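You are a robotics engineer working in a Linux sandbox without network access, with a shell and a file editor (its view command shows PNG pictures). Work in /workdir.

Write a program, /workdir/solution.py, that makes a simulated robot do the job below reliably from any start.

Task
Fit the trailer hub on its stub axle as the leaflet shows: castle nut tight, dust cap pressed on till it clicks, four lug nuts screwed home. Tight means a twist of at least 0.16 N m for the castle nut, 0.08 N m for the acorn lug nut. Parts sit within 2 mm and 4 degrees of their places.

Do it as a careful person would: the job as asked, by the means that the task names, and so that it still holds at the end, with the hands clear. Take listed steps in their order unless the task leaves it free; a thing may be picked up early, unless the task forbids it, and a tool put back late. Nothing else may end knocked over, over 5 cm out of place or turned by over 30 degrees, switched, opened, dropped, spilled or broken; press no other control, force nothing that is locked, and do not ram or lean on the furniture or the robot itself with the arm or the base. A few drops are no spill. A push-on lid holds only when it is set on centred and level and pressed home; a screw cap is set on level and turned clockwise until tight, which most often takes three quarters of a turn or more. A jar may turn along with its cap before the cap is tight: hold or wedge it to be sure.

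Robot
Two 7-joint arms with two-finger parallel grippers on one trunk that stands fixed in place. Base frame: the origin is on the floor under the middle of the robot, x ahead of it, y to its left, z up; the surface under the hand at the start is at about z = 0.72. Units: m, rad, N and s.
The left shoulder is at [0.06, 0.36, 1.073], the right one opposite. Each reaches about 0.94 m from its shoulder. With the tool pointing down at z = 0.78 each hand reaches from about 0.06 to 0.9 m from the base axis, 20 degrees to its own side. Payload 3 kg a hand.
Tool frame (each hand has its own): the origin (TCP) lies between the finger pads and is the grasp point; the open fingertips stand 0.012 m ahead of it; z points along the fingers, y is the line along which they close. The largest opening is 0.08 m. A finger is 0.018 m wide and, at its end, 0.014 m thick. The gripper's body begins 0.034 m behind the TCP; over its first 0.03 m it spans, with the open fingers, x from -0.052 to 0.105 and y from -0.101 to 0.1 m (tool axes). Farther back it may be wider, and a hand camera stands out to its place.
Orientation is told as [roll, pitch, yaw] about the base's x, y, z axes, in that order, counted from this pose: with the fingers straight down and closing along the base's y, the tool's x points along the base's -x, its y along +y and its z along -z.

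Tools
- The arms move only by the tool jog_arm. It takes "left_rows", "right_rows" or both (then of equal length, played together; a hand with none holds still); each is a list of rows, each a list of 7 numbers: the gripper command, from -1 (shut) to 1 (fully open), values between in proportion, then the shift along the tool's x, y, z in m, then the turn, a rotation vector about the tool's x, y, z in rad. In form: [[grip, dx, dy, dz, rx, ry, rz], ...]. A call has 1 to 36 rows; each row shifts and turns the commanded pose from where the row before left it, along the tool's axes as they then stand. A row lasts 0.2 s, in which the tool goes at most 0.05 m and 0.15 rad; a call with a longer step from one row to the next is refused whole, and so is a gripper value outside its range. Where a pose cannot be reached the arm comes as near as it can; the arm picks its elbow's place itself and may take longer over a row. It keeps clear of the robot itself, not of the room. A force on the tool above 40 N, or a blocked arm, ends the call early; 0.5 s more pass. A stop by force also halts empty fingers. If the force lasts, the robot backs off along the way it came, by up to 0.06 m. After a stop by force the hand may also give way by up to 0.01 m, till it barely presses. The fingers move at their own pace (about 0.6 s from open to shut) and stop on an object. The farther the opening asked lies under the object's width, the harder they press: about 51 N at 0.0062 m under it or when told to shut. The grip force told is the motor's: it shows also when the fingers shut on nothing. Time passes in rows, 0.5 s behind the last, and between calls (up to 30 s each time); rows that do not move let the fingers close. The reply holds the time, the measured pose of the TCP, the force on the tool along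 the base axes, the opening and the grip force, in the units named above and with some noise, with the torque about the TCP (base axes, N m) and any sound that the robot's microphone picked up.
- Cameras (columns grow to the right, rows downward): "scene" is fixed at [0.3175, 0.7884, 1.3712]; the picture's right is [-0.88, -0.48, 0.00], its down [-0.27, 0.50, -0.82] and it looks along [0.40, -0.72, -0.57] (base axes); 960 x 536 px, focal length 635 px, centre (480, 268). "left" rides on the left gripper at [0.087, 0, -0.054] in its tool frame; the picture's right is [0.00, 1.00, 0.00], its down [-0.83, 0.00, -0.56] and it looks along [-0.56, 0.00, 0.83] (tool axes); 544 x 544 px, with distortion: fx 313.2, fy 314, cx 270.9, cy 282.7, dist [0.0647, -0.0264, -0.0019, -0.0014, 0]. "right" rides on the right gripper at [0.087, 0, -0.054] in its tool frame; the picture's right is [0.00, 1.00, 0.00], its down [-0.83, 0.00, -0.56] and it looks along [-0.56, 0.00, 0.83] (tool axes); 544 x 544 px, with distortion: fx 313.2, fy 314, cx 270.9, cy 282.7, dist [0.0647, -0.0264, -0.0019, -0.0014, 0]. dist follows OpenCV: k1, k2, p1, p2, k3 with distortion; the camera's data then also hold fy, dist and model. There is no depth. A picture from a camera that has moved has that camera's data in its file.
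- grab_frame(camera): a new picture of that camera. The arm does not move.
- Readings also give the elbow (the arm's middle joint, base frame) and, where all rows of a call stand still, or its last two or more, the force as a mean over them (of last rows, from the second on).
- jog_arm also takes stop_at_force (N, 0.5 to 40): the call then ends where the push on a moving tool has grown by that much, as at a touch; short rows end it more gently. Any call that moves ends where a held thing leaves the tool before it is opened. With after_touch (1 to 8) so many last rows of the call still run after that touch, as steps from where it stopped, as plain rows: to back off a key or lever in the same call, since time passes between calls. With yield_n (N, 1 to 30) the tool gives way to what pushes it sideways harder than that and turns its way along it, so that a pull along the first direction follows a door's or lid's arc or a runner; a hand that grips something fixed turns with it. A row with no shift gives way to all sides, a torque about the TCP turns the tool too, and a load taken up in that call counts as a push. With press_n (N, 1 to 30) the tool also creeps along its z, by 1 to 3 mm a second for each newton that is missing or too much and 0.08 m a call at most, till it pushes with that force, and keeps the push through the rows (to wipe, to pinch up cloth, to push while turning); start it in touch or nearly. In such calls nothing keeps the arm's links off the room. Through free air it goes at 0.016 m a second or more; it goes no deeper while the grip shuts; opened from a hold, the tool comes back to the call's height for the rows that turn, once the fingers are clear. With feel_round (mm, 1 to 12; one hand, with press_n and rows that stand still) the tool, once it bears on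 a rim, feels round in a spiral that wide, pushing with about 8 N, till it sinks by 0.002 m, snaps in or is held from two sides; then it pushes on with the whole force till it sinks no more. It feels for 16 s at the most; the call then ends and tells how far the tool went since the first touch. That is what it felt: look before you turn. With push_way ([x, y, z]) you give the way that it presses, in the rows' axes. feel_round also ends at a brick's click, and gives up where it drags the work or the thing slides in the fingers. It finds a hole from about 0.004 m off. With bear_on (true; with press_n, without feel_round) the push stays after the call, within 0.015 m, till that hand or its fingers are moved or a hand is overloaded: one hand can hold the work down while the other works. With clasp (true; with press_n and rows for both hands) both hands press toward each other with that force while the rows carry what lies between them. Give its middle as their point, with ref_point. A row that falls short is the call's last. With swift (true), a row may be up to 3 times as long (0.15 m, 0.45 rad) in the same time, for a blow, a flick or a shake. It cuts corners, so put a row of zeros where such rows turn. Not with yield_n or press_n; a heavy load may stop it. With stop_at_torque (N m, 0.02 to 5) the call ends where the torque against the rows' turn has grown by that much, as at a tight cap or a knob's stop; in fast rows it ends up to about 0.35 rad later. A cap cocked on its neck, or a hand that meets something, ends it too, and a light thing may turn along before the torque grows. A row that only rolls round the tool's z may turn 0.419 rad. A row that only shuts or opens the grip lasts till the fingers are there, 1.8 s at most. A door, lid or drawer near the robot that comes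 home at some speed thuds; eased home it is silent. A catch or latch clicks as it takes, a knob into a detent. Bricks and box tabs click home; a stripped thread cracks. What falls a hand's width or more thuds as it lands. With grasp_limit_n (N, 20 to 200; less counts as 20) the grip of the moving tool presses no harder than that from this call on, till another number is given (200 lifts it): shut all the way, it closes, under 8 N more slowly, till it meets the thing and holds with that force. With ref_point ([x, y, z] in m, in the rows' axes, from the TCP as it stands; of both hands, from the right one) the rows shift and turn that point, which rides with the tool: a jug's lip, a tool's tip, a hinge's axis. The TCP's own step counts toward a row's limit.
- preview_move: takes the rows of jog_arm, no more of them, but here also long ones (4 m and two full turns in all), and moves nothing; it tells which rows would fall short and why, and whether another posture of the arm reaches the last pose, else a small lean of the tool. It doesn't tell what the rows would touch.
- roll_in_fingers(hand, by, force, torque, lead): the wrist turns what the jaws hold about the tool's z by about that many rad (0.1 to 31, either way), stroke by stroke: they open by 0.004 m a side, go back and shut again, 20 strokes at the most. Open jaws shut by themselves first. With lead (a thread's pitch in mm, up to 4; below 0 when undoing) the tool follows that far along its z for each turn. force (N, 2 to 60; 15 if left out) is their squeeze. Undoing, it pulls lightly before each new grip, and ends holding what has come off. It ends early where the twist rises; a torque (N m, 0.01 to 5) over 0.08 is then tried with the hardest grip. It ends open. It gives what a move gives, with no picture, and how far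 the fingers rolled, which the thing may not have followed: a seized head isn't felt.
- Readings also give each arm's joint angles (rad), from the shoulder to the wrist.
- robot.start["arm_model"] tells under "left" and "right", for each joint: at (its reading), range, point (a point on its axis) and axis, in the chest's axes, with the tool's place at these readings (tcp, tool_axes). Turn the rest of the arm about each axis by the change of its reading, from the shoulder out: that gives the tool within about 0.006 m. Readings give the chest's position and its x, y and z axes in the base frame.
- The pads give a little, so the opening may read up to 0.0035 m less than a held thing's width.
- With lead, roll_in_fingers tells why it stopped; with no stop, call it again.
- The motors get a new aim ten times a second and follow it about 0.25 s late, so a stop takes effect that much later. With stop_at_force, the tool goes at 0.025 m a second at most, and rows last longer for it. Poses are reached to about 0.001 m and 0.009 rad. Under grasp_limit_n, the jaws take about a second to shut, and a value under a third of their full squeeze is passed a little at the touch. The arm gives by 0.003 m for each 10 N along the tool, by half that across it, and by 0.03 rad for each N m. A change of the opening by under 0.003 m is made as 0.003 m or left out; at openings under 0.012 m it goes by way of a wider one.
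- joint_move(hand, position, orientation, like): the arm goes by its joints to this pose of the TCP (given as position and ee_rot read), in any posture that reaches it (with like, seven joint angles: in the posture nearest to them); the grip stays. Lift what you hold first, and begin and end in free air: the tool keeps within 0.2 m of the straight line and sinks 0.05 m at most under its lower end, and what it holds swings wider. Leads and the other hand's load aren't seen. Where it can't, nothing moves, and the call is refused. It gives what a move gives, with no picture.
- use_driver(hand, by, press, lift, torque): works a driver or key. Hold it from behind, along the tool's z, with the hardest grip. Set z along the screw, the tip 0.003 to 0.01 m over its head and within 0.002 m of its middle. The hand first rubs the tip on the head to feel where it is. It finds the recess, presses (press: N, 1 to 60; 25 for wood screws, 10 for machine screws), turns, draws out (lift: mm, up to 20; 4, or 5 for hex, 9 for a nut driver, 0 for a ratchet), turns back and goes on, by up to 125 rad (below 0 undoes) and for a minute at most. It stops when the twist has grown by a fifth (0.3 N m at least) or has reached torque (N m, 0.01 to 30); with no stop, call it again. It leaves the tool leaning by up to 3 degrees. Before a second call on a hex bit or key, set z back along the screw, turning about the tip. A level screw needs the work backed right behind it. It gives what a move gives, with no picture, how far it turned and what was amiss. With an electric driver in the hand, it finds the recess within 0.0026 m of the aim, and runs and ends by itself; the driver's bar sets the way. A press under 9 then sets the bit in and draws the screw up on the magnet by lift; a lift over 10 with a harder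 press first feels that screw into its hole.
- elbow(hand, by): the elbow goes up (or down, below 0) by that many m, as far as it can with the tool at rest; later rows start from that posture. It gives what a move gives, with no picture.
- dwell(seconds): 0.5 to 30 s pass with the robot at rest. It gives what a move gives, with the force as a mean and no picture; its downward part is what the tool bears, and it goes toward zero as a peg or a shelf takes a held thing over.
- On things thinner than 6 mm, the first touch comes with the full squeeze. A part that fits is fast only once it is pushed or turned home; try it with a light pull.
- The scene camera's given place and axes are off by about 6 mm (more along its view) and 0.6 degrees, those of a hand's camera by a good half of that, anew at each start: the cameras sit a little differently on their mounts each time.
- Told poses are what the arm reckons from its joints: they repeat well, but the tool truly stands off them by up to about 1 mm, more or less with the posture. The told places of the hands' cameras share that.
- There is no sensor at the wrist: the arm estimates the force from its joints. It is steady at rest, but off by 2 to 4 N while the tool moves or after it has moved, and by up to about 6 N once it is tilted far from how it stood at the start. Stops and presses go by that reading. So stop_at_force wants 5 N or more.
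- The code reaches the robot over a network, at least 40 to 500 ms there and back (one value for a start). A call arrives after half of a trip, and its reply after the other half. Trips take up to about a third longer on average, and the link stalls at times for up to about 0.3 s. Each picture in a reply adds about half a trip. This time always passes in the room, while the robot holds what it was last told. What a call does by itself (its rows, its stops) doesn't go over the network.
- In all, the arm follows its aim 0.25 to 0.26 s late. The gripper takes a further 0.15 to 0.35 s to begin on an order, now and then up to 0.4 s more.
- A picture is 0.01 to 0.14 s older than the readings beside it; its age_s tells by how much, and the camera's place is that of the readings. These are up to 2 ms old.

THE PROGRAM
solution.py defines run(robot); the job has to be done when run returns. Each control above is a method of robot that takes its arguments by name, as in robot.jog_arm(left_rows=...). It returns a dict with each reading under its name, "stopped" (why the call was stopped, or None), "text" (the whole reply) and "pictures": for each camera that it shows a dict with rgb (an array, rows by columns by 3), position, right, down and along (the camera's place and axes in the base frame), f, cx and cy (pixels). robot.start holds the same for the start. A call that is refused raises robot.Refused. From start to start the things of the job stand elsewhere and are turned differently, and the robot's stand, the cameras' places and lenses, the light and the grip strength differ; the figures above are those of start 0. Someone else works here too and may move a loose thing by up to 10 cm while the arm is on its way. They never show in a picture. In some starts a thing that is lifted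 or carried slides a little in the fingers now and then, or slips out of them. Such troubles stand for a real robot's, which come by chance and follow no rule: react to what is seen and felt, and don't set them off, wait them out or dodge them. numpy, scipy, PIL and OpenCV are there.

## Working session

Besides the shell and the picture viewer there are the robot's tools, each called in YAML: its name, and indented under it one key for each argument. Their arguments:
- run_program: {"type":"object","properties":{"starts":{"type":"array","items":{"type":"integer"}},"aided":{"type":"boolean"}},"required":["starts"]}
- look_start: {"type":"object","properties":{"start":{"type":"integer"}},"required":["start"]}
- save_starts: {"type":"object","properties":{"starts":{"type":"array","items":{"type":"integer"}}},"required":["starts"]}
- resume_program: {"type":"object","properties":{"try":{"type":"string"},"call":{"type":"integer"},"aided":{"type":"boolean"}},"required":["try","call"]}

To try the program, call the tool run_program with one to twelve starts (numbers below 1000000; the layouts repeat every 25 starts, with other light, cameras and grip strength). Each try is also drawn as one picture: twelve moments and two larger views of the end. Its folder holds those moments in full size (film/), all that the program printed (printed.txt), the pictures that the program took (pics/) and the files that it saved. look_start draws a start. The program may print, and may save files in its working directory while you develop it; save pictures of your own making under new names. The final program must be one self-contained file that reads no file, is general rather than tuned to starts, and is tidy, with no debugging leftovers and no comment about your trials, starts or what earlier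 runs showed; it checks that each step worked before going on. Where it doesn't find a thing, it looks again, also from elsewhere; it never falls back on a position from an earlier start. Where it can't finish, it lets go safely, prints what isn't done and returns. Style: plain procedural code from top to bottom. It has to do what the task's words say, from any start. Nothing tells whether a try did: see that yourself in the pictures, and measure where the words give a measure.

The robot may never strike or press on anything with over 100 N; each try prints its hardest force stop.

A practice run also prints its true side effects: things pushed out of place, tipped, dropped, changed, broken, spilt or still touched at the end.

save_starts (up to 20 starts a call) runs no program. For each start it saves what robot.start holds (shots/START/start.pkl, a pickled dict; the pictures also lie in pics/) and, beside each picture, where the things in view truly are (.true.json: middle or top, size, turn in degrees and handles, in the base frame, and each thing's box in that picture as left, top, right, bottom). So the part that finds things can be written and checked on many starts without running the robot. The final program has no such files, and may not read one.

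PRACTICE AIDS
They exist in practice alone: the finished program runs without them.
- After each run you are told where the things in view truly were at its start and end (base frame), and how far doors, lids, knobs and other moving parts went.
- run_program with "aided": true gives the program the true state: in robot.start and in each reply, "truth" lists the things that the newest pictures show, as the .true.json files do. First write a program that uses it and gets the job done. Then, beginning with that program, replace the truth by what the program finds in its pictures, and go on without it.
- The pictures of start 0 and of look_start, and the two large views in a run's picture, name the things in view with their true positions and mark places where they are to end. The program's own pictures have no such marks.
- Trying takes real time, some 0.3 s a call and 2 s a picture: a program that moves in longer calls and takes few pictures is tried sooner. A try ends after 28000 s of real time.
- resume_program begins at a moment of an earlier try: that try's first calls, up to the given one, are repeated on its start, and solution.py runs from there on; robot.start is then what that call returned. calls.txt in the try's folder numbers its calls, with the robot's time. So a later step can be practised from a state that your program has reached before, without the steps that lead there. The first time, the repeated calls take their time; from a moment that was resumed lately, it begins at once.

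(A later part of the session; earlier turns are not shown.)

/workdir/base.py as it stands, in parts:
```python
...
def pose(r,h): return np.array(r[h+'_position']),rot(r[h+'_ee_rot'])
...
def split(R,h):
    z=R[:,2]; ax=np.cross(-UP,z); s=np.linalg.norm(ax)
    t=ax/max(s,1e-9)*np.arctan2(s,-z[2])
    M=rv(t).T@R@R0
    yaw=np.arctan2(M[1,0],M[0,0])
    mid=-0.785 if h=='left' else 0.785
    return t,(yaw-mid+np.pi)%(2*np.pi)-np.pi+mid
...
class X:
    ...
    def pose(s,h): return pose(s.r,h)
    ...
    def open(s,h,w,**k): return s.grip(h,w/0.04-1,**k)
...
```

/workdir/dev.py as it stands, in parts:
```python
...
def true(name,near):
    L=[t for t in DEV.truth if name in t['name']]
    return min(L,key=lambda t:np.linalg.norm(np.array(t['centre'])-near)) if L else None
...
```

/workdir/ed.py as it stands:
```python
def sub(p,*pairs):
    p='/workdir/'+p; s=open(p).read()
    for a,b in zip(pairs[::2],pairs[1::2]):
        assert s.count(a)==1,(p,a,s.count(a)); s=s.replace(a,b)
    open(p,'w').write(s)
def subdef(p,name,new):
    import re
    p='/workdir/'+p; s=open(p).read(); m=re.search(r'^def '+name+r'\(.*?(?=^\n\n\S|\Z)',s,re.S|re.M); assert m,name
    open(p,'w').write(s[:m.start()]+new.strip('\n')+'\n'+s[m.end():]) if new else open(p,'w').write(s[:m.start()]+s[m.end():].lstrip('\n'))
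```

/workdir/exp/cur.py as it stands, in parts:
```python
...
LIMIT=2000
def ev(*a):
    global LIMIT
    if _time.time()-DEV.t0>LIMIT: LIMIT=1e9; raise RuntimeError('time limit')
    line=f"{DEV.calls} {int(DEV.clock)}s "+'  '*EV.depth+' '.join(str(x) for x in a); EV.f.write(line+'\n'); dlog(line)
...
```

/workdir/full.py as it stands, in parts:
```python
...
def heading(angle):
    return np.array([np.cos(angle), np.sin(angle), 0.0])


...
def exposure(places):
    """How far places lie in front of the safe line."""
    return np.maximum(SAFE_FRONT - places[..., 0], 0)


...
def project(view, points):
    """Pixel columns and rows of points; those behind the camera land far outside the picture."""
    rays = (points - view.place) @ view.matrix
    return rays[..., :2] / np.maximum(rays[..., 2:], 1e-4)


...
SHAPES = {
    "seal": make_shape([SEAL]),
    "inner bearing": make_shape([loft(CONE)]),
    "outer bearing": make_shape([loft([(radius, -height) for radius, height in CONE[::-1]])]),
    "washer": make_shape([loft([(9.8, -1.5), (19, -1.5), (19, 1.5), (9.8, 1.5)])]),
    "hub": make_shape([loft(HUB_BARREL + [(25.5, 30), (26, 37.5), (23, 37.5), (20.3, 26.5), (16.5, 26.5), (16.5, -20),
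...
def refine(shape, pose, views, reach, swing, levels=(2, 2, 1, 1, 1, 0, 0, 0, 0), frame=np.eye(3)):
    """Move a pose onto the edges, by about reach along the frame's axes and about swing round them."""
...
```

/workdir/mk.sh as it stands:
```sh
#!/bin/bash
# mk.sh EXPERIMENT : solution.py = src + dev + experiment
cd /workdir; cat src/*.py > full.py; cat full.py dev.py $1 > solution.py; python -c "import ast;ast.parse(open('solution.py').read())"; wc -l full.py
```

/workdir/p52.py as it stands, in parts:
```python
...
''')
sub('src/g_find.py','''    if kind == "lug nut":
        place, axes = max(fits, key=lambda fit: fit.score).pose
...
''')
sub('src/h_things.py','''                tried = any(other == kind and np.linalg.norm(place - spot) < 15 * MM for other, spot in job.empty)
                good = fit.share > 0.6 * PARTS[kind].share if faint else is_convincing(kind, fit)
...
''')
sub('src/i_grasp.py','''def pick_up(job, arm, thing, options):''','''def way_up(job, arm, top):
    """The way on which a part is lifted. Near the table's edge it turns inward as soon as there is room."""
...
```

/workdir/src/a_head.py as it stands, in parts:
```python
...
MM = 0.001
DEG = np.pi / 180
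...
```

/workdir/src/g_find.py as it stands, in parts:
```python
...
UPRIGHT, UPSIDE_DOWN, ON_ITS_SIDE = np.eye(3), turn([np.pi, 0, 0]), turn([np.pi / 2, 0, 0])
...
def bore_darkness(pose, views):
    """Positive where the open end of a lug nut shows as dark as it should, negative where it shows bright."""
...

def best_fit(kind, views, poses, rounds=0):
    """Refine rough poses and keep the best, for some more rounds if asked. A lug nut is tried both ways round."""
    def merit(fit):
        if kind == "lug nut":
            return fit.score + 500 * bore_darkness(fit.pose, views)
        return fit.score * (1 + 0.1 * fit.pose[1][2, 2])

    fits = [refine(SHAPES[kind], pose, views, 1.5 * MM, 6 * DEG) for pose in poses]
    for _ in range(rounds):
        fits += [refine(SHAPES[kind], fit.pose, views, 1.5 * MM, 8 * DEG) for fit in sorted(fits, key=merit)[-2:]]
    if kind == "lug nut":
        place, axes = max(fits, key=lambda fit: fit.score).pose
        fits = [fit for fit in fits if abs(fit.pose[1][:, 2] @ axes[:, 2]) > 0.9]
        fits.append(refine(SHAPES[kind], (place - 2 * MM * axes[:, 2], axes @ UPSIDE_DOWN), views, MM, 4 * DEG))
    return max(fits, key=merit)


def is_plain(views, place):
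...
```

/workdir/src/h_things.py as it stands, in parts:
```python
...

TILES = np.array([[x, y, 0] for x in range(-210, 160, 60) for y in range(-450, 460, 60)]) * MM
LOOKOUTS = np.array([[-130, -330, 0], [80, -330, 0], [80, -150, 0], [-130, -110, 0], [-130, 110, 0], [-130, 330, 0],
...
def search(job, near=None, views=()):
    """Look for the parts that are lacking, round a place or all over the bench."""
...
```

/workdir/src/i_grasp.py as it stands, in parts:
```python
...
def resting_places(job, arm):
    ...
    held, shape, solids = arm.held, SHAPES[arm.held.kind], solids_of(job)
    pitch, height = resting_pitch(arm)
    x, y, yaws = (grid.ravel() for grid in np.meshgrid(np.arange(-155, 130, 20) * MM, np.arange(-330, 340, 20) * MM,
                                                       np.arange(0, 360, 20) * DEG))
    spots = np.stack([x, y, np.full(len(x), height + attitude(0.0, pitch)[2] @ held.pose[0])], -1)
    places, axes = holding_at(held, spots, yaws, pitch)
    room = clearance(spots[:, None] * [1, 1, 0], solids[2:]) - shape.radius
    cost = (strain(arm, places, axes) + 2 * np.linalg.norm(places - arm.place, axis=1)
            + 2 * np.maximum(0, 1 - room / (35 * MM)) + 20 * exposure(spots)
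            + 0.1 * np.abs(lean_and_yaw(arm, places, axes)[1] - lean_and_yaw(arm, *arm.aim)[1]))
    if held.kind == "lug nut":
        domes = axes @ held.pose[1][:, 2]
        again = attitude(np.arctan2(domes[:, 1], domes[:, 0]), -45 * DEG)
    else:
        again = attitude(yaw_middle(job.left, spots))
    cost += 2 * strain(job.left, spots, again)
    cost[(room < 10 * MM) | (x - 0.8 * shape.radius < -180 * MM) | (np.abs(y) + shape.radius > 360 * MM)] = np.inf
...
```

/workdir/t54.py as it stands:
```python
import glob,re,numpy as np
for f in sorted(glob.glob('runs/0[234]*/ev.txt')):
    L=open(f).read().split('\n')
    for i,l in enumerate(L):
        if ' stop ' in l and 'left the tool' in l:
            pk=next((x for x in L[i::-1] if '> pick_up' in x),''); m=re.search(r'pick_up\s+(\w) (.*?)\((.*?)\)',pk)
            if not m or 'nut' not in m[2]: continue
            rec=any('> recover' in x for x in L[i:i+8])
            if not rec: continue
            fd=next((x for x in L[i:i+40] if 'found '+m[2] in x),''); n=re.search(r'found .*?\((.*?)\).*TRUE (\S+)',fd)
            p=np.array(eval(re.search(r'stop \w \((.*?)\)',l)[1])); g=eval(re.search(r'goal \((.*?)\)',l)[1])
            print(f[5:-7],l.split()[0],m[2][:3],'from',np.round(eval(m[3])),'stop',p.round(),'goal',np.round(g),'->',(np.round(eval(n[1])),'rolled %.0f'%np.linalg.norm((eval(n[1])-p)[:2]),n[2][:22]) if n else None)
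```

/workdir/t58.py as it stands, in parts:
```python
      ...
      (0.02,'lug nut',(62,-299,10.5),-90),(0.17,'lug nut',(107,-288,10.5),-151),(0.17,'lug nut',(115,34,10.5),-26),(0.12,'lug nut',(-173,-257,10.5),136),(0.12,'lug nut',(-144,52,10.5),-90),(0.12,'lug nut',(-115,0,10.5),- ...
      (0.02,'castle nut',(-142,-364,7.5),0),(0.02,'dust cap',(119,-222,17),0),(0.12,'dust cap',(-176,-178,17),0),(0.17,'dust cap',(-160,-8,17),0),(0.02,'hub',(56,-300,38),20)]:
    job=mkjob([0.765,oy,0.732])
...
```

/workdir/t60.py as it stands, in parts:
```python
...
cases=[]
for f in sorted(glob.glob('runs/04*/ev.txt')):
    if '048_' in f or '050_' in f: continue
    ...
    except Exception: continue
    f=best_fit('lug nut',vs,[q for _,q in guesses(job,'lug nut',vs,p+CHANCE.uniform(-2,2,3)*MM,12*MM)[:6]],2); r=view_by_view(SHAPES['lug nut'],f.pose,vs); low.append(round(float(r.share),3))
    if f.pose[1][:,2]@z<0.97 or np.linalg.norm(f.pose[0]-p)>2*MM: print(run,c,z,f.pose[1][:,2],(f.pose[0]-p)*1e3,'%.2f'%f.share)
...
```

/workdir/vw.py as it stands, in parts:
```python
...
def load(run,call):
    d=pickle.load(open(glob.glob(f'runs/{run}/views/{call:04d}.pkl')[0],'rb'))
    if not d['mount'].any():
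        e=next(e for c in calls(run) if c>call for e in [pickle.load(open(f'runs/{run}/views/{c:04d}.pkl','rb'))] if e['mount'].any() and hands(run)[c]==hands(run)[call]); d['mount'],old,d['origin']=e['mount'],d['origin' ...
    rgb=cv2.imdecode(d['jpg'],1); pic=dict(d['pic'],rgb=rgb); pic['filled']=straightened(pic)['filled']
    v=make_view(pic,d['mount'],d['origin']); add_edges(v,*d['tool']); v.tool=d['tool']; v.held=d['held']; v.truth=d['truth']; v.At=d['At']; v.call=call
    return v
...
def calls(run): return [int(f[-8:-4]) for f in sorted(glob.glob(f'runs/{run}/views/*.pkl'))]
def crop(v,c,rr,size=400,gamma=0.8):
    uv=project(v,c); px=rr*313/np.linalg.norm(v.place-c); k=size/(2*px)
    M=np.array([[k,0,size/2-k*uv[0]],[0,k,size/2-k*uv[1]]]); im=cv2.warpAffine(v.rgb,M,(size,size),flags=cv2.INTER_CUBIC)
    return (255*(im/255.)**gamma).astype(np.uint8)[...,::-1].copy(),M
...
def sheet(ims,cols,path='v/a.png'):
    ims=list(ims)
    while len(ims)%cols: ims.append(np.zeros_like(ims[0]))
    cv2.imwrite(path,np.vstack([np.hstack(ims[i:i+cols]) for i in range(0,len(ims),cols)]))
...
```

```bash
cd /workdir && cat > t64.py <<'E'
from vw import *
import re
ims=[]
for run,c in (('045_start207',614),('045_start207',680),('047_start303',764),('045_start202',750)):
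    l=next(l for l in open(f'runs/{run}/ev.txt') if l.startswith(f'{c} ') and 'close' in l); print(l.strip())
    p=np.array(eval(re.search(r'fit\[\((.*?)\)',l)[1]))*MM; d=int(re.search(r'dir([-\d]+)',l)[1])*DEG
    for v in [load(run,k) for k in [k for k in calls(run) if k<=c][-3:]]:
        im,M=crop(v,p,0.025,260); q=[(M@[*project(v,p+s*heading(d)),1]).astype(int) for s in (0.014,0.022)]; cv2.arrowedLine(im,tuple(q[0]),tuple(q[1]),(0,0,255),2,tipLength=0.4); ims.append(im)
sheet(ims,6)
E
python t64.py
```

```text
614 1289s       close lug nut fit[(-11.6,-211.1,9.9) tilt90 dir9 sh0.21 sc206] 3 views  TRUE d(-2.4,0.1,0.1) y-81 t90
680 1444s       close lug nut fit[(-11.7,-211.3,10.2) tilt90 dir9 sh0.21 sc195] 3 views  TRUE d(-2.3,0.3,-0.2) y-81 t90
764 1490s       close lug nut fit[(-153.9,-329.4,11.0) tilt92 dir-11 sh0.25 sc277] 3 views  TRUE d(-0.1,0.4,-1.0) y-101 t90
750 1398s       close lug nut fit[(-192.3,103.5,1.0) tilt109 dir101 sh0.33 sc405] 3 views  TRUE d(0.3,-0.5,-1.0) y-138 t109
```

View /workdir/v/a.png

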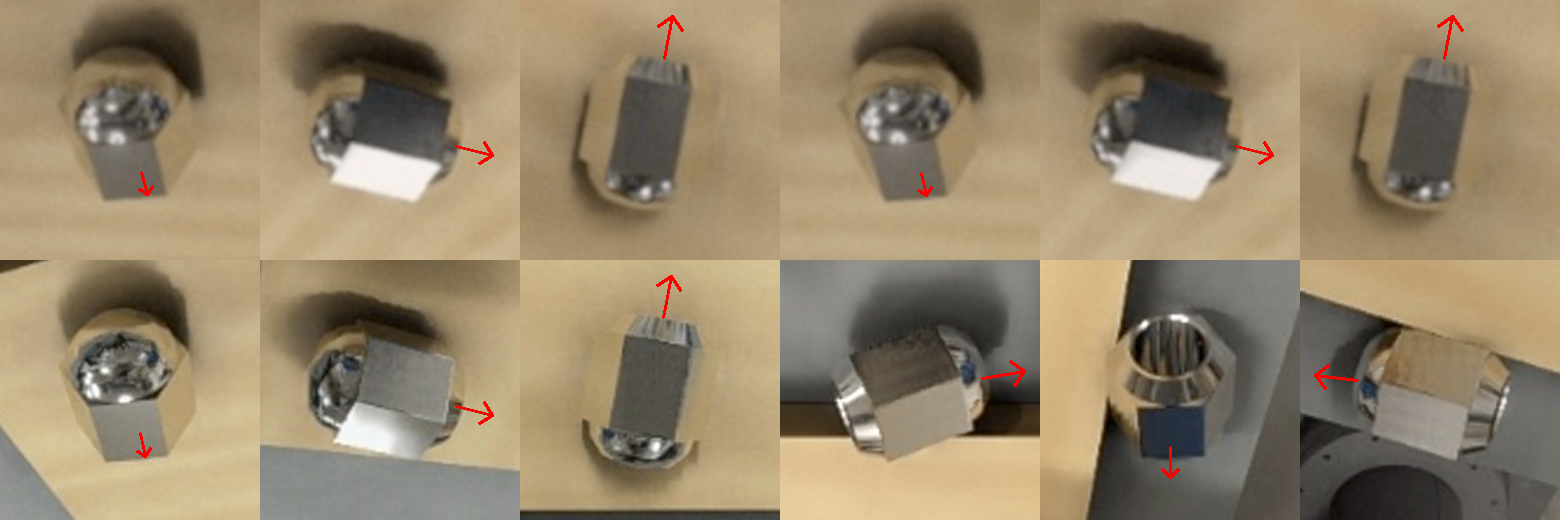

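```bash
cd /workdir && cat > p53.py <<'E'
from ed import sub,subdef
subdef('src/g_find.py','best_fit','''
def best_fit(kind, views, poses, rounds=0):
    """Refine rough poses and keep the best, for some more rounds if asked. A lying lug nut is tried both ways round."""
    def merit(fit):
        return fit.score * (1 + 0.1 * fit.pose[1][2, 2])

    fits = [refine(SHAPES[kind], pose, views, 1.5 * MM, 6 * DEG) for pose in poses]
    for _ in range(rounds):
        fits += [refine(SHAPES[kind], fit.pose, views, 1.5 * MM, 8 * DEG) for fit in sorted(fits, key=merit)[-2:]]
    best = max(fits, key=merit)
    place, axes = best.pose
    if kind != "lug nut" or axes[2, 2] > 0.7:
        return best
    other_way = [refine(SHAPES[kind], (place - 2 * MM * axes[:, 2], axes @ UPSIDE_DOWN), views, 1.5 * MM, 6 * DEG)
                 for _ in range(rounds)]
    return max([best, *other_way], key=lambda fit: fit.score + 1400 * bore_darkness(fit.pose, views))
''')
sub('src/g_find.py','def best_fit(kind, views, poses, rounds=0):','def best_fit(kind, views, poses, rounds):','keep the best, for some more rounds if asked. A','keep the best, in some more rounds as well. A')
E
python p53.py; cat src/*.py > full.py; grep -n "best_fit(" full.py; awk 'length>120' full.py
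sed -i "s/sorted(glob.glob('runs\/04\*\/ev.txt'))/sorted(glob.glob('runs\/04*\/ev.txt')+glob.glob('runs\/036*\/ev.txt'))/" t60.py
export OMP_NUM_THREADS=1 OPENBLAS_NUM_THREADS=1; time python t60.py
```

```text
817:def best_fit(kind, views, poses, rounds):
857:            fits.append(best_fit(kind, showing(views, poses[0][0]), poses, 1))
864:    return best_fit(kind, views, [pose for _, pose in rough[:4]], 1)
999:    fit = best_fit(kind, views, [thing.pose] + [pose for _, pose in guesses(job, kind, views, place, 12 * MM)[:6]], 2)
043_start178 103 [-0.97 -0.26 -0.02] [-0.97 -0.25  0.01] [ 3.45  0.82 -2.84] 0.19
045_start207 614 [0.99 0.16 0.  ] [-0.98 -0.17  0.14] [-1.44 -0.49 -0.36] 0.17
045_start207 636 [ 0.99  0.16 -0.02] [-0.98 -0.16  0.13] [-1.31 -0.29 -0.1 ] 0.16
045_start207 658 [0.98 0.17 0.  ] [-0.97 -0.19  0.14] [-1.51 -0.43 -0.67] 0.17
045_start207 680 [0.99 0.16 0.  ] [-0.97 -0.16  0.15] [-1.58 -0.83 -0.85] 0.16
045_start207 702 [0.98 0.17 0.  ] [-0.97 -0.2   0.13] [-1.45 -0.48 -1.08] 0.18
045_start226 889 [ 1.    0.02 -0.02] [1.   0.02 0.  ] [-1.92 -0.02  1.95] 0.27
047_start303 764 [ 0.98 -0.19 -0.03] [-0.97  0.2   0.11] [-1.23 -0.02 -0.02] 0.23
340 [0.166, 0.183, 0.184, 0.188, 0.19, 0.193, 0.193, 0.202]
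[   6.13 -231.68   10.85] [-0.98 -0.14  0.14] 0.132 0.178 124
[   6.14 -231.71   10.82] [-0.98 -0.14  0.13] 0.132 0.177 124
[   6.17 -231.76   10.86] [-0.98 -0.13  0.13] 0.133 0.177 124
[   6.15 -231.7    10.75] [-0.98 -0.13  0.13] 0.132 0.177 123
real	2m53.968s
user	2m55.251s
sys	0m3.248s
```

```bash
cd /workdir && cat > t65.py <<'E'
import glob,re,numpy as np,collections
R=collections.defaultdict(list)
for f in sorted(glob.glob('runs/0[234]*/ev.txt')):
    if f<'runs/030': continue
    arm=None; rows=[]
    for l in open(f):
        m=re.search(r'> inspect\s+(\w) ',l)
        if m: arm=m[1]
        m=re.search(r'close lug nut fit\[\((.*?)\) tilt(\d+) dir([-\d]+) sh([-\d.]+) sc([-\d]+)\] (\d) views\s+TRUE (?:d\((.*?)\))?',l)
        if m and m[7] and np.linalg.norm(eval(m[7]))<8 and arm=='L':
            p=np.array(eval(m[1])); rows.append((p,float(m[4]),np.linalg.norm(eval(m[7])[:2]),abs(int(m[2])-90),f[5:-7]))
    for p,sh,e,t,r in rows: R[('front' if p[0]<-100 else 'mid' if p[0]<50 else 'back'),('right' if p[1]<-140 else 'centre' if p[1]<140 else 'left')].append((sh,e,t,r))
for k,v in sorted(R.items()):
    a=np.array([x[:3] for x in v]); print(k,len(v),len({x[3] for x in v}),'share',np.percentile(a[:,0],[0,25,50]),'err',np.percentile(a[:,1],[50,90]).round(1),'tilt',np.percentile(a[:,2],[50,90]).round())
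print(R['mid','right'])
E
python t65.py | sed 's/np.float64//g'
```

```text
('back', 'centre') 11 10 share [0.18 0.27 0.3 ] err [0.8 1.2] tilt [1. 2.]
('back', 'left') 1 1 share [0.27 0.27 0.27] err [1.4 1.4] tilt [1. 1.]
('back', 'right') 2 2 share [0.21 0.21 0.21] err [1.1 1.2] tilt [5. 6.]
('front', 'centre') 109 30 share [0.22 0.29 0.31] err [0.7 1.4] tilt [1. 2.]
('front', 'left') 5 4 share [0.25 0.26 0.27] err [0.9 1.4] tilt [1. 3.]
('front', 'right') 48 24 share [0.22 0.28 0.31] err [0.7 1.3] tilt [1. 2.]
('mid', 'centre') 3 3 share [0.28  0.295 0.31 ] err [0.9 1.1] tilt [1. 1.]
('mid', 'left') 1 1 share [0.32 0.32 0.32] err [1.5 1.5] tilt [89. 89.]
('mid', 'right') 26 12 share [0.19   0.2125 0.255 ] err [1.2 2.4] tilt [1. 2.]
[(0.27, (0.36055512754639896), 1, '043_start186'), (0.26, (1.4866068747318506), 2, '043_start192'), (0.28, (1.4866068747318506), 1, '043_start192'), (0.29, (1.392838827718412), 1, '043_start192'), (0.25, (1.3152946437965907), 0, '043_start194'), (0.19, (1.2649110640673518), 4, '045_start205'), (0.27, (0.9219544457292888), 2, '045_start205'), (0.3, (1.118033988749895), 2, '045_start205'), (0.21, (2.4020824298928627), 0, '045_start207'), (0.21, (2.4186773244895647), 1, '045_start207'), (0.22, (2.4186773244895647), 0, '045_start207'), (0.21, (2.3194827009486403), 0, '045_start207'), (0.22, (2.308679276123039), 0, '045_start207'), (0.21, (0.5656854249492381), 1, '045_start207'), (0.25, (0.223606797749979), 2, '045_start207'), (0.22, (0.5099019513592785), 0, '045_start221'), (0.28, (1.8973665961010275), 2, '045_start223'), (0.34, (0.8544003745317532), 3, '047_start317'), (0.36, (1.3), 0, '047_start317'), (0.3, (0.9219544457292888), 2, '047_start317'), (0.31, (1.4317821063276355), 2, '047_start317'), (0.23, (0.806225774829855), 0, '047_start320'),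 (0.2, (0.58309518948453), 2, '047_start320'), (0.26, (0.9219544457292888), 2, '049_start312'), (0.29, (0.9219544457292888), 1, '049_start313'), (0.19, (0.223606797749979), 6, '049_start319')]
```

```bash
cd /workdir && python - <<'E'
from ed import sub
sub('src/i_grasp.py','+ 20 * exposure(spots)','+ (exposure(spots) / (40 * MM)) ** 2')
E
cat src/*.py > full.py; export OMP_NUM_THREADS=1 OPENBLAS_NUM_THREADS=1; sed -i "s/,(0.02,'hub',(56,-300,38),20)//" t58.py; python t58.py | cut -c1-75 | grep -v "^.*m=False"; python t59.py 2>&1 | sed 's/np.str_//g'; cat exp/shuffle.py
```

```text
0.12 lug nut [-135.  -70.   11.] l m=True c=0.34 up [(-135, 20), (-125, 38)
0.12 lug nut [-35. 190.  11.] l m=True c=0.43 up [(-35, 20), (-35, 42), (-3
0.12 lug nut [-135.  -90.   11.] l m=True c=0.36 up [(-135, 20), (-125, 38)
0.02 lug nut [-135. -110.   10.] l m=True c=0.46 up [(-135, 21), (-125, 39)
0.02 lug nut [-135.  -50.   11.] l m=True c=0.34 up [(-135, 20), (-125, 38)
0.02 lug nut [-135.  -70.   11.] l m=True c=0.38 up [(-135, 20), (-125, 38)
0.17 lug nut [   5. -250.   10.] l m=True c=0.43 up [(5, 21), (5, 43), (5, 
lug nut (115, 34, 10.5) NO GRASP
0.12 lug nut [-173. -257.   10.] l m=True c=0.92 up [(-173, 20), (-158, 35)
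0.12 lug nut [-144.   52.   10.] l m=True c=0.38 up [(-144, 20), (-130, 38)
0.12 lug nut [-115.    0.   10.] l m=True c=0.38 up [(-115, 20), (-115, 42)
0.02 castle nut [-135.  -90.    8.] l m=True c=0.12 up [(-135, 18), (-125, 
0.02 dust cap [-135.  -50.   17.] l m=True c=0.16 up [(-135, 26), (-125, 44
0.12 dust cap [-176. -178.   17.] l m=True c=0.03 up [(-176, 26), (-156, 38
0.17 dust cap [-160.   -8.   17.] l m=True c=0.03 up [(-160, 26), (-147, 44
[(('castle nut', 'M'), 18), (('castle nut', 'rM'), 4), (('dust cap', 'M'), 14), (('dust cap', 'rM'), 10), (('hub', 'M'), 29), (('inner bearing', 'M'), 5), (('inner bearing', 'rM'), 3), (('lug nut', 'M'), 13), (('lug nut', 'lM'), 17), (('lug nut', 'rM'), 13), (('outer bearing', '?'), 1), (('outer bearing', 'M'), 4), (('outer bearing', 'lM'), 1), (('outer bearing', 'rM'), 2), (('seal', 'M'), 6), (('seal', 'rM'), 2), (('washer', 'M'), 7), (('washer', 'rM'), 1)]
{'outer bearing': [-135, -135, 45], 'dust cap': [-135, -135, -135, -135, -135, -135, -135, -135, -135, -135], 'lug nut': [-135, -135, -135, -135, -135, -135, -135, -135, -115, -115, -115, -95, -95, -95, -75, -55, -55, -55, -35, -35, -35, -35, -15, -15, -15, 5, 5, 5, 5, 45], 'seal': [-135, -135], 'inner bearing': [-135, -55, -15], 'castle nut': [-135, -135, -135, -135], 'washer': [-135]}
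MAX_SEARCHES=8; LIMIT=12000
REGION={'hub':(-130,100,150,340),'castle nut':(-195,135,-385,-20),'dust cap':(-195,125,-385,0),'lug nut':(-195,135,-385,180)}
def random_drop(job, arm):
    held, shape, solids = arm.held, SHAPES[arm.held.kind], solids_of(job)
    pitch, height = resting_pitch(arm); x0,x1,y0,y1=REGION[held.kind]
    for _ in range(150):
        x,y=RNG.uniform(x0,x1)*MM,RNG.uniform(y0,y1)*MM
        if held.kind!='hub' and RNG.random()<0.12: x=RNG.uniform(-197,-178)*MM
        spot=np.array([x,y,height+2.5*MM+attitude(0.0,pitch)[2]@held.pose[0]])
        if held.kind=='lug nut' and (x<-190*MM or y<-375*MM): spot[2]-=12*MM
        if held.kind=='lug nut' and -190*MM<=x<-178*MM and RNG.random()<0.7: continue
        if clearance(spot[None]*[1,1,0],solids[2:])-(66*MM if held.kind=='hub' else shape.radius)<(2 if held.kind=='hub' else 9)*MM: continue
        for yaw in RNG.permutation(np.arange(0,360,30))*DEG+RNG.uniform(0,0.5):
            goal=holding_at(held,spot,yaw,pitch)
            if strain(arm,*goal)>1 or clearance(placed(np.concatenate([HAND_POINTS,finger_points(arm.width+9*MM)[len(FINGER_BLOCKS[0]):]]),*goal),solids[2:])<2*MM: continue
            hover=(goal[0]+25*MM*UP,goal[1]); way=free_way(job,arm,hover,route(arm,hover,goal,10*MM))
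            if way:
                if not carry_through(arm,way): return False
                move(arm,goal[0],step=5*MM,stop_at_force=6)
                job.loose.append(make_thing(held.kind,(spot,goal[1]@held.pose[1]))); job.loose[-1].moved=True
                let_go(arm); ev('SCATTERED',held.kind,mm(spot)); return True
    return False
_real=_run
def _run(robot):
    global RNG,set_down
    RNG=np.random.default_rng(int(abs(robot.start['left_position'][0])*1e4)+int(robot.start['pictures']['left']['rgb'].sum())%100000)
    job=make_job(robot); get_to_know_the_bench(job,robot.start); keep=set_down; set_down=random_drop
    for kind in ('hub','dust cap','castle nut','lug nut'):
        for _ in range(14 if kind=='lug nut' else 4):
            things=[t for t in job.loose if t.kind==kind and not getattr(t,'moved',False)]
            if things: carry_out(job,best_plan(job,things[:1],False))
    set_down=keep
    for arm in (job.left,job.right): set_fingers(arm,FULL_OPENING); park(job,arm)
    robot.grab_frame(camera='scene'); robot.start=dict(robot.dwell(seconds=0.5),pictures=robot.start['pictures']); EV.searches=0
    ev('RESTART',*[t['name'].split()[-2]+mm(np.array(t['centre'])-EV.At)+'t%d'%t['tilt'] for t in DEV.truth if any(k in t['name'] for k in('nut','cap','alloy'))]); print('restart',DEV.calls,end='; ')
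    _real(robot)
def fit_lug_nuts(job):
    checkpoint(job,'lugs'); arm=job.left
    hub=next(t for t in job.fitted if t.kind=='hub'); look_at_stud(job)
    for _ in range(10):
        if not job.todo: return True
        if not fetch(job,'lug nut'): return False
        if not bring_over(job,arm,STUD_CIRCLE*heading(WORK_ANGLE)+112*MM*UP,WORK_ANGLE-np.pi,8*MM): recover(job,arm); continue
        shift(arm,[-0.1,0.1,0.08]); move(arm,[-0.33,0.3,0.2]); let_go(arm); job.todo.pop(); job.setbacks=0; ev('LUG DONE')
    return False
```

```bash
cd /workdir && cat > t66.py <<'E'
import glob,re,pickle,numpy as np
# things whose true place jumped while no hand was near
for f in sorted(glob.glob('runs/0[34]*/ev.txt')):
    if f<'runs/036': continue
    L=open(f).read().split('\n')
    for i,l in enumerate(L):
        m=re.search(r'> inspect\s+\w (.*?)\((.*?)\).*TRUE d\((.*?)\)',l)
        if m and np.linalg.norm(eval(m[3]))<5:
            c=next((x for x in L[i:i+6] if 'close' in x),''); n=re.search(r'fit\[\((.*?)\).*TRUE d\((.*?)\)',c)
            if n and np.linalg.norm(np.add(eval(n[1]),eval(n[2]))-eval(m[2]))>8: print(f[5:-7],l.split()[0],m[1],m[2],'->',np.add(eval(n[1]),eval(n[2])).round())
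        m=re.search(r'> inspect\s+\w (.*?)\((.*?)\).*TRUE d\((.*?)\)',l)
        if m and 12<np.linalg.norm(eval(m[3]))<115 and not any('found' in x and m[2] in x for x in L[max(0,i-12):i]): print('   ',f[5:-7],l.split()[0],m[1],m[2],'off',m[3])
E
python t66.py | head -40; python - <<'E'
import glob,json,numpy as np
ys=[]
for f in glob.glob('/workdir/shots/*/*.true.json')+glob.glob('/workdir/shots/*/pics/*scene*.true.json'):
    t=json.load(open(f)); t=t['things'] if isinstance(t,dict) else t
    ax=[x for x in t if 'stub' in x['name']]
    if ax:
        for x in t:
            if 'nut' in x['name'] or 'cap' in x['name'] or 'alloy' in x['name']: ys.append(np.array(x['centre'])[:2]-ax[0]['centre'][:2])
ys=np.array(ys); print(len(ys),ys.min(0),ys.max(0))
E
```

```text
    036_start165 389 washer -64.6,-154.4,1.5 off 30.6,-45.6,-0.5
    036_start168 515 outer bearing -15.0,170.0,6.0 off 24.0,18.0,1.0
    043_start190 461 dust cap -138.2,-24.8,17.5 off 28.2,-53.2,0.5
    045_start205 560 lug nut -80.2,-341.9,10.5 off 30.2,55.9,-0.5
    045_start221 406 dust cap -15.1,-335.0,17.5 off 57.1,55.0,0.5
045_start223 343 castle nut -35.0,-150.0,6.5 -> [-112. -114.    7.]
045_start227 364 dust cap -26.5,-310.9,17.5 -> [  72. -301.   18.]
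047_start303 165 lug nut -44.8,-349.8,10.5 -> [  -2. -318.   10.]
    047_start309 722 dust cap 5.0,170.0,16.5 off -16.0,0.0,11.5
    047_start311 818 lug nut -135.0,-70.0,9.8 off -19.0,9.0,0.2
047_start314 112 dust cap 118.7,-222.2,17.5 -> [ 102. -151.   18.]
    047_start320 172 lug nut 76.8,-356.3,10.5 off 47.2,34.3,-0.5
049_start302 172 lug nut -110.1,36.5,10.5 -> [-124.   92.   10.]
049_start305 761 lug nut -155.0,-290.0,11.0 -> [-137. -237.   10.]
049_start312 759 lug nut -21.2,-160.8,10.5 -> [ -28. -219.   10.]
049_start313 165 lug nut -152.7,17.3,10.5 -> [-106.   95.   10.]
049_start322 785 lug nut -65.3,-334.1,10.5 -> [ -20. -313.   10.]
210 [-0.197 -0.407] [0.132 0.311]
```

```bash
cd /workdir && python - <<'E'
from ed import sub
sub('src/h_things.py','range(-450, 460, 60)','range(-510, 520, 60)')
E
cp exp/main.py exp/cur.py; cat >> exp/cur.py <<'E'
MAX_SEARCHES=7; LIMIT=9000
_way_up=way_up
def way_up(job,arm,top):
    r=_way_up(job,arm,top); ev('up',' '.join('%.0f/%.0f'%(p[0][0]*1e3,p[0][2]*1e3) for p in r)); return r
_vbv=view_by_view
def view_by_view(*a):
    r=_vbv(*a); ev('own %.2f %.0f'%(r.share,r.score)); return r
E
cp exp/cur.py exp/main2.py; ./mk.sh exp/cur.py
```

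```text
1874 full.py
```

run_program:
  starts: [413,417,414,415]
  aided: true

```text
start 413: the program ran to its end; ended at 2184 s after 1207 calls; force stops 0; side effects: none; picture: runs/052_start413/film.png
truly, at the start (base frame, m): grease seal middle [0.66, 0.285, 0.743], turned -90.0 degrees; taper bearing middle [0.66, 0.365, 0.747], turned -90.0 degrees; taper bearing middle [0.66, -0.045, 0.747], turned -90.0 degrees; alloy trailer hub middle [0.776, 0.379, 0.77], turned 113.0 degrees; spindle washer middle [0.66, -0.125, 0.741], turned -90.0 degrees; castle nut middle [0.695, -0.257, 0.734], turned -30.0 degrees; dust cap middle [0.786, -0.134, 0.75], turned -73.0 degrees; acorn lug nut middle [0.871, 0.071, 0.742], turned 107.0 degrees; acorn lug nut middle [0.613, 0.137, 0.742], turned -166.0 degrees; acorn lug nut middle [0.799, -0.259, 0.731], turned -64.0 degrees; acorn lug nut middle [0.568, -0.251, 0.73], turned 25.0 degrees; stub axle middle [0.765, 0.12, 0.795], turned -90.0 degrees
truly, at the end (base frame, m): alloy trailer hub middle [0.765, 0.117, 0.801], turned -90.0 degrees; dust cap middle [0.765, 0.117, 0.85], turned -20.0 degrees; acorn lug nut middle [0.729, 0.081, 0.81], turned 120.0 degrees; acorn lug nut middle [0.801, 0.081, 0.81], turned -144.0 degrees; acorn lug nut middle [0.729, 0.152, 0.81], turned -31.0 degrees; acorn lug nut middle [0.8, 0.153, 0.81], turned 0.0 degrees
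The seal has left the hand; looking for it.
seal 294 ok; inner 331 ok; The hub has left the hand; looking for it.
hub 560 ok; outer 599 ok; washer 641 ok; The castle nut has left the hand; looking for it.
castle 978 ok; dust 1074 ok; The hub is fitted.
calls 1207 clock 2184.5 real 3738

start 417: the program ran to its end; ended at 1893 s after 1068 calls; force stops 0; side effects: none; picture: runs/052_start417/film.png
truly, at the start (base frame, m): grease seal middle [0.66, 0.335, 0.743], turned -90.0 degrees; taper bearing middle [0.66, 0.415, 0.747], turned -90.0 degrees; taper bearing middle [0.66, 0.005, 0.747], turned -90.0 degrees; alloy trailer hub middle [0.835, 0.41, 0.77], turned 73.0 degrees; spindle washer middle [0.66, -0.075, 0.741], turned -90.0 degrees; castle nut middle [0.82, -0.095, 0.739], turned 91.0 degrees; dust cap middle [0.605, 0.162, 0.75], turned -24.0 degrees; acorn lug nut middle [0.641, 0.082, 0.742], turned 176.0 degrees; acorn lug nut middle [0.744, -0.211, 0.731], turned -41.0 degrees; acorn lug nut middle [0.872, -0.118, 0.742], turned -151.0 degrees; acorn lug nut middle [0.88, 0.204, 0.742], turned -26.0 degrees; stub axle middle [0.765, 0.17, 0.795], turned -90.0 degrees; trailer hub board middle [0.755, 0.17, 0.734], turned -90.0 degrees
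truly, at the end (base frame, m): alloy trailer hub middle [0.765, 0.167, 0.801], turned -90.0 degrees; dust cap middle [0.765, 0.168, 0.851], turned 142.0 degrees; acorn lug nut middle [0.8, 0.131, 0.81], turned -137.0 degrees; acorn lug nut middle [0.729, 0.203, 0.81], turned 43.0 degrees; acorn lug nut middle [0.801, 0.203, 0.81], turned -47.0 degrees; acorn lug nut middle [0.729, 0.132, 0.81], turned 135.0 degrees
seal 261 ok; inner 402 ok; hub 457 ok; outer 517 ok; washer 555 ok; castle 748 ok; dust 800 ok; The hub is fitted.
calls 1068 clock 1892.5 real 3232

start 414: the program ran to its end; ended at 2009 s after 1107 calls; force stops 1, the hardest at 40 N; side effects: none; picture: runs/052_start414/film.png
truly, at the start (base frame, m): grease seal middle [0.66, 0.185, 0.743], turned -90.0 degrees; taper bearing middle [0.66, 0.265, 0.747], turned -90.0 degrees; taper bearing middle [0.66, -0.145, 0.747], turned -90.0 degrees; alloy trailer hub middle [0.821, 0.276, 0.77], turned 135.0 degrees; spindle washer middle [0.66, -0.225, 0.741], turned -90.0 degrees; castle nut middle [0.623, -0.344, 0.739], turned 43.0 degrees; dust cap middle [0.884, -0.202, 0.75], turned -167.0 degrees; acorn lug nut middle [0.568, 0.013, 0.73], turned 24.0 degrees; acorn lug nut middle [0.827, -0.279, 0.742], turned -90.0 degrees; acorn lug nut middle [0.647, -0.014, 0.742], turned -171.0 degrees; acorn lug nut middle [0.572, -0.069, 0.731], turned -180.0 degrees; stub axle middle [0.765, 0.02, 0.795], turned -90.0 degrees
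truly, at the end (base frame, m): alloy trailer hub middle [0.764, 0.019, 0.801], turned -90.0 degrees; dust cap middle [0.764, 0.019, 0.85], turned -55.0 degrees; acorn lug nut middle [0.728, 0.055, 0.81], turned 165.0 degrees; acorn lug nut middle [0.8, -0.017, 0.81], turned -135.0 degrees; acorn lug nut middle [0.729, -0.017, 0.81], turned 134.0 degrees; acorn lug nut middle [0.8, 0.055, 0.81], turned 16.0 degrees
seal 182 ok; inner 222 ok; hub 267 ok; outer 306 ok; washer 394 ok; The castle nut has left the hand; looking for it.
castle 610 ok; The dust cap has left the hand; looking for it.
dust 728 ok; The lug nut has left the hand; looking for it.
The lug nut has left the hand; looking for it.
The hub is fitted.
calls 1107 clock 2009.3 real 3292

start 415: the program ran to its end; ended at 2025 s after 1123 calls; force stops 0; side effects: none; picture: runs/052_start415/film.png
truly, at the start (base frame, m): grease seal middle [0.66, 0.285, 0.743], turned -90.0 degrees; taper bearing middle [0.66, 0.365, 0.747], turned -90.0 degrees; taper bearing middle [0.66, -0.045, 0.747], turned -90.0 degrees; alloy trailer hub middle [0.854, 0.33, 0.77], turned -11.0 degrees; spindle washer middle [0.66, -0.125, 0.741], turned -90.0 degrees; castle nut middle [0.609, -0.263, 0.733], turned 103.0 degrees; dust cap middle [0.627, 0.095, 0.75], turned 13.0 degrees; acorn lug nut middle [0.621, 0.172, 0.742], turned -90.0 degrees; acorn lug nut middle [0.768, -0.159, 0.742], turned 88.0 degrees; acorn lug nut middle [0.592, -0.137, 0.742], turned 136.0 degrees; acorn lug nut middle [0.622, -0.212, 0.742], turned 7.0 degrees
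truly, at the end (base frame, m): alloy trailer hub middle [0.765, 0.117, 0.801], turned 91.0 degrees; dust cap middle [0.765, 0.117, 0.85], turned 119.0 degrees; acorn lug nut middle [0.729, 0.081, 0.81], turned 134.0 degrees; acorn lug nut middle [0.8, 0.154, 0.81], turned -47.0 degrees; acorn lug nut middle [0.801, 0.082, 0.81], turned -135.0 degrees; acorn lug nut middle [0.729, 0.153, 0.81], turned 45.0 degrees
seal 250 ok; inner 342 ok; hub 383 ok; outer 450 ok; washer 503 ok; castle 774 ok; dust 823 ok; The lug nut has left the hand; looking for it.
The lug nut has left the hand; looking for it.
The hub is fitted.
calls 1123 clock 2024.6 real 3459
```

```bash
cd /workdir; cat near.py | head -30; python near.py 052 2>&1 | cut -c1-220 | head -60; python t54.py 2>/dev/null | tail -0; sed 's/0\[234\]/05[2-9]/' t54.py > t54b.py; python t54b.py | sed 's/array//g; s/\. / /g; s/\.\]/]/g; s/  */ /g'; grep -h " own " runs/052*/ev.txt | awk '{print $4}' | sort | head -12 | tr '\n' ' '
```

```text
import sys,glob,re
for f in sorted(glob.glob(f'runs/{sys.argv[1]}*/ev.txt')):
    if len(sys.argv)>2 and f.split('start')[1].split('/')[0] in sys.argv[2:]: continue
    out=[]; L=[re.sub(' +',' ',l.strip()) for l in open(f)]; last=''
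    for i,l in enumerate(L):
        c=l.split()[0] if l else ''; b=' '.join(l.split()[2:])
        if b.startswith('> pick_up') or b.startswith('> inspect'): last=' '.join(b.split()[2:4]).split('(')[0]
        t=None
        if re.match(r'< (pick_up|set_down|put_on_axle|tighten_castle_nut|press_cap_home|set_nut_on_stud|screw_home|fetch|bring_home) += False',b): t=b.split()[1]+'✗'+(f'[{last}]' if 'pick_up' in b or 'set_' in b or 'put_' in b else '')
        elif re.match(r'< (is_seated|lower_onto|bring_over|reach_stud|run_down_nut|tighten_nut).* = False',b): t=b.split()[1]+'✗'+(b.split()[2] if 'is_seated' in b else '')
        elif b.startswith('< inspect = None'): t=f'gone[{last}]'
        elif b.startswith('> search') and int(c)>60: t='SEARCH' if 'None' in b else 'near'
        elif b.startswith(('> push_down','> centre_seal','> turn_over','> look_on_spindle')): t=b.split()[1]
        elif b.startswith('stop') and ('thud' in b or 'crack' in b): t='THUD'
        elif b.startswith('stop') and 'left the tool' in b and last.split()[-1]!='seal': t='LEFT'+f'[{last}]'
        elif b.startswith('stop') and ('blocked' in b or 'reach' in b or 'above' in b): t='BLOCK'
        elif b.startswith('see_held') and 'False' in b.split('was')[0]: t='unseen'
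        elif b.startswith('> set_down'): t='sd'
        if t: out.append(f'{c}:{t}' if t!='sd' else t)
    print(f.split('/')[1],' '.join(out),'| turn_hub',sum('> turn_hub' in l for l in L),'screw',sum('> screw_home' in l for l in L))
052_start413 sd 145:unseen 145:pick_up✗[L seal] 146:unseen 147:unseen 149:near 248:LEFT[L hub] 249:bring_over✗ 249:put_on_axle✗[L hub] 251:near 272:gone[L hub] 272:near 284:SEARCH sd 476:LEFT[L castle] 476:bring_over✗ 47
052_start414 sd 304:LEFT[R castle] 304:pick_up✗[R castle] 306:near sd sd 426:set_down✗[R dust] sd 428:set_down✗[R dust] 430:near sd sd sd 803:LEFT[R lug] 803:set_down✗[R lug] 805:near 962:LEFT[R lug] 962:pick_up✗[R lug] 
052_start415 149:is_seated✗seal 149:centre_seal 212:is_seated✗inner 212:push_down 306:is_seated✗outer 306:push_down 370:turn_over sd 402:turn_over sd 669:LEFT[L lug] 669:pick_up✗[L lug] 671:near sd sd 988:LEFT[L lug] 988
052_start417 sd 165:is_seated✗seal 165:centre_seal 227:is_seated✗inner 227:push_down 247:is_seated✗inner 247:push_down 269:is_seated✗inner 269:push_down 298:pick_up✗[L hub] 369:is_seated✗outer 369:push_down sd sd sd sd |
052_start413 476 cas from [-135 91 8] stop [-39 31 155] goal [ -0 -0 157] -> (([-148., 33., 16]), 'rolled 109', 'd(-0.5,7.3,-0.8)')
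052_start414 304 cas from [-142 -364 8] stop [-121 -364 46] goal [-115 -364 54] -> (([-129., -364., 8]), 'rolled 9', 'd(-0.6,0.6,-0.5)')
052_start414 803 lug from [-192 -90 -2] stop [-114 -90 55] goal [-135 -90 40] -> (([-108., -70., 10]), 'rolled 20', 'd(-0.3,0.5,-0.5)')
052_start414 962 lug from [-197 -7 -2] stop [-164 -7 37] goal [-148 -7 44] -> (([-210., -20., -2]), 'rolled 47', 'd(-0.4,0.6,-0.5)')
052_start415 669 lug from [-174 -256 10] stop [-155 -257 40] goal [-139 -256 56] -> (([-163., -259., 10]), 'rolled 9', 'd(0.0,-0.4,-0.5)')
052_start415 988 lug from [-114 -330 10] stop [-114 -330 42] goal [-114 -330 56] -> (([-113., -332., 10]), 'rolled 2', 'd(-0.0,-1.3,-0.5)')
0.08 0.09 0.17 0.18 0.22 0.23 0.23 0.24 0.24 0.24 0.24 0.25 
```

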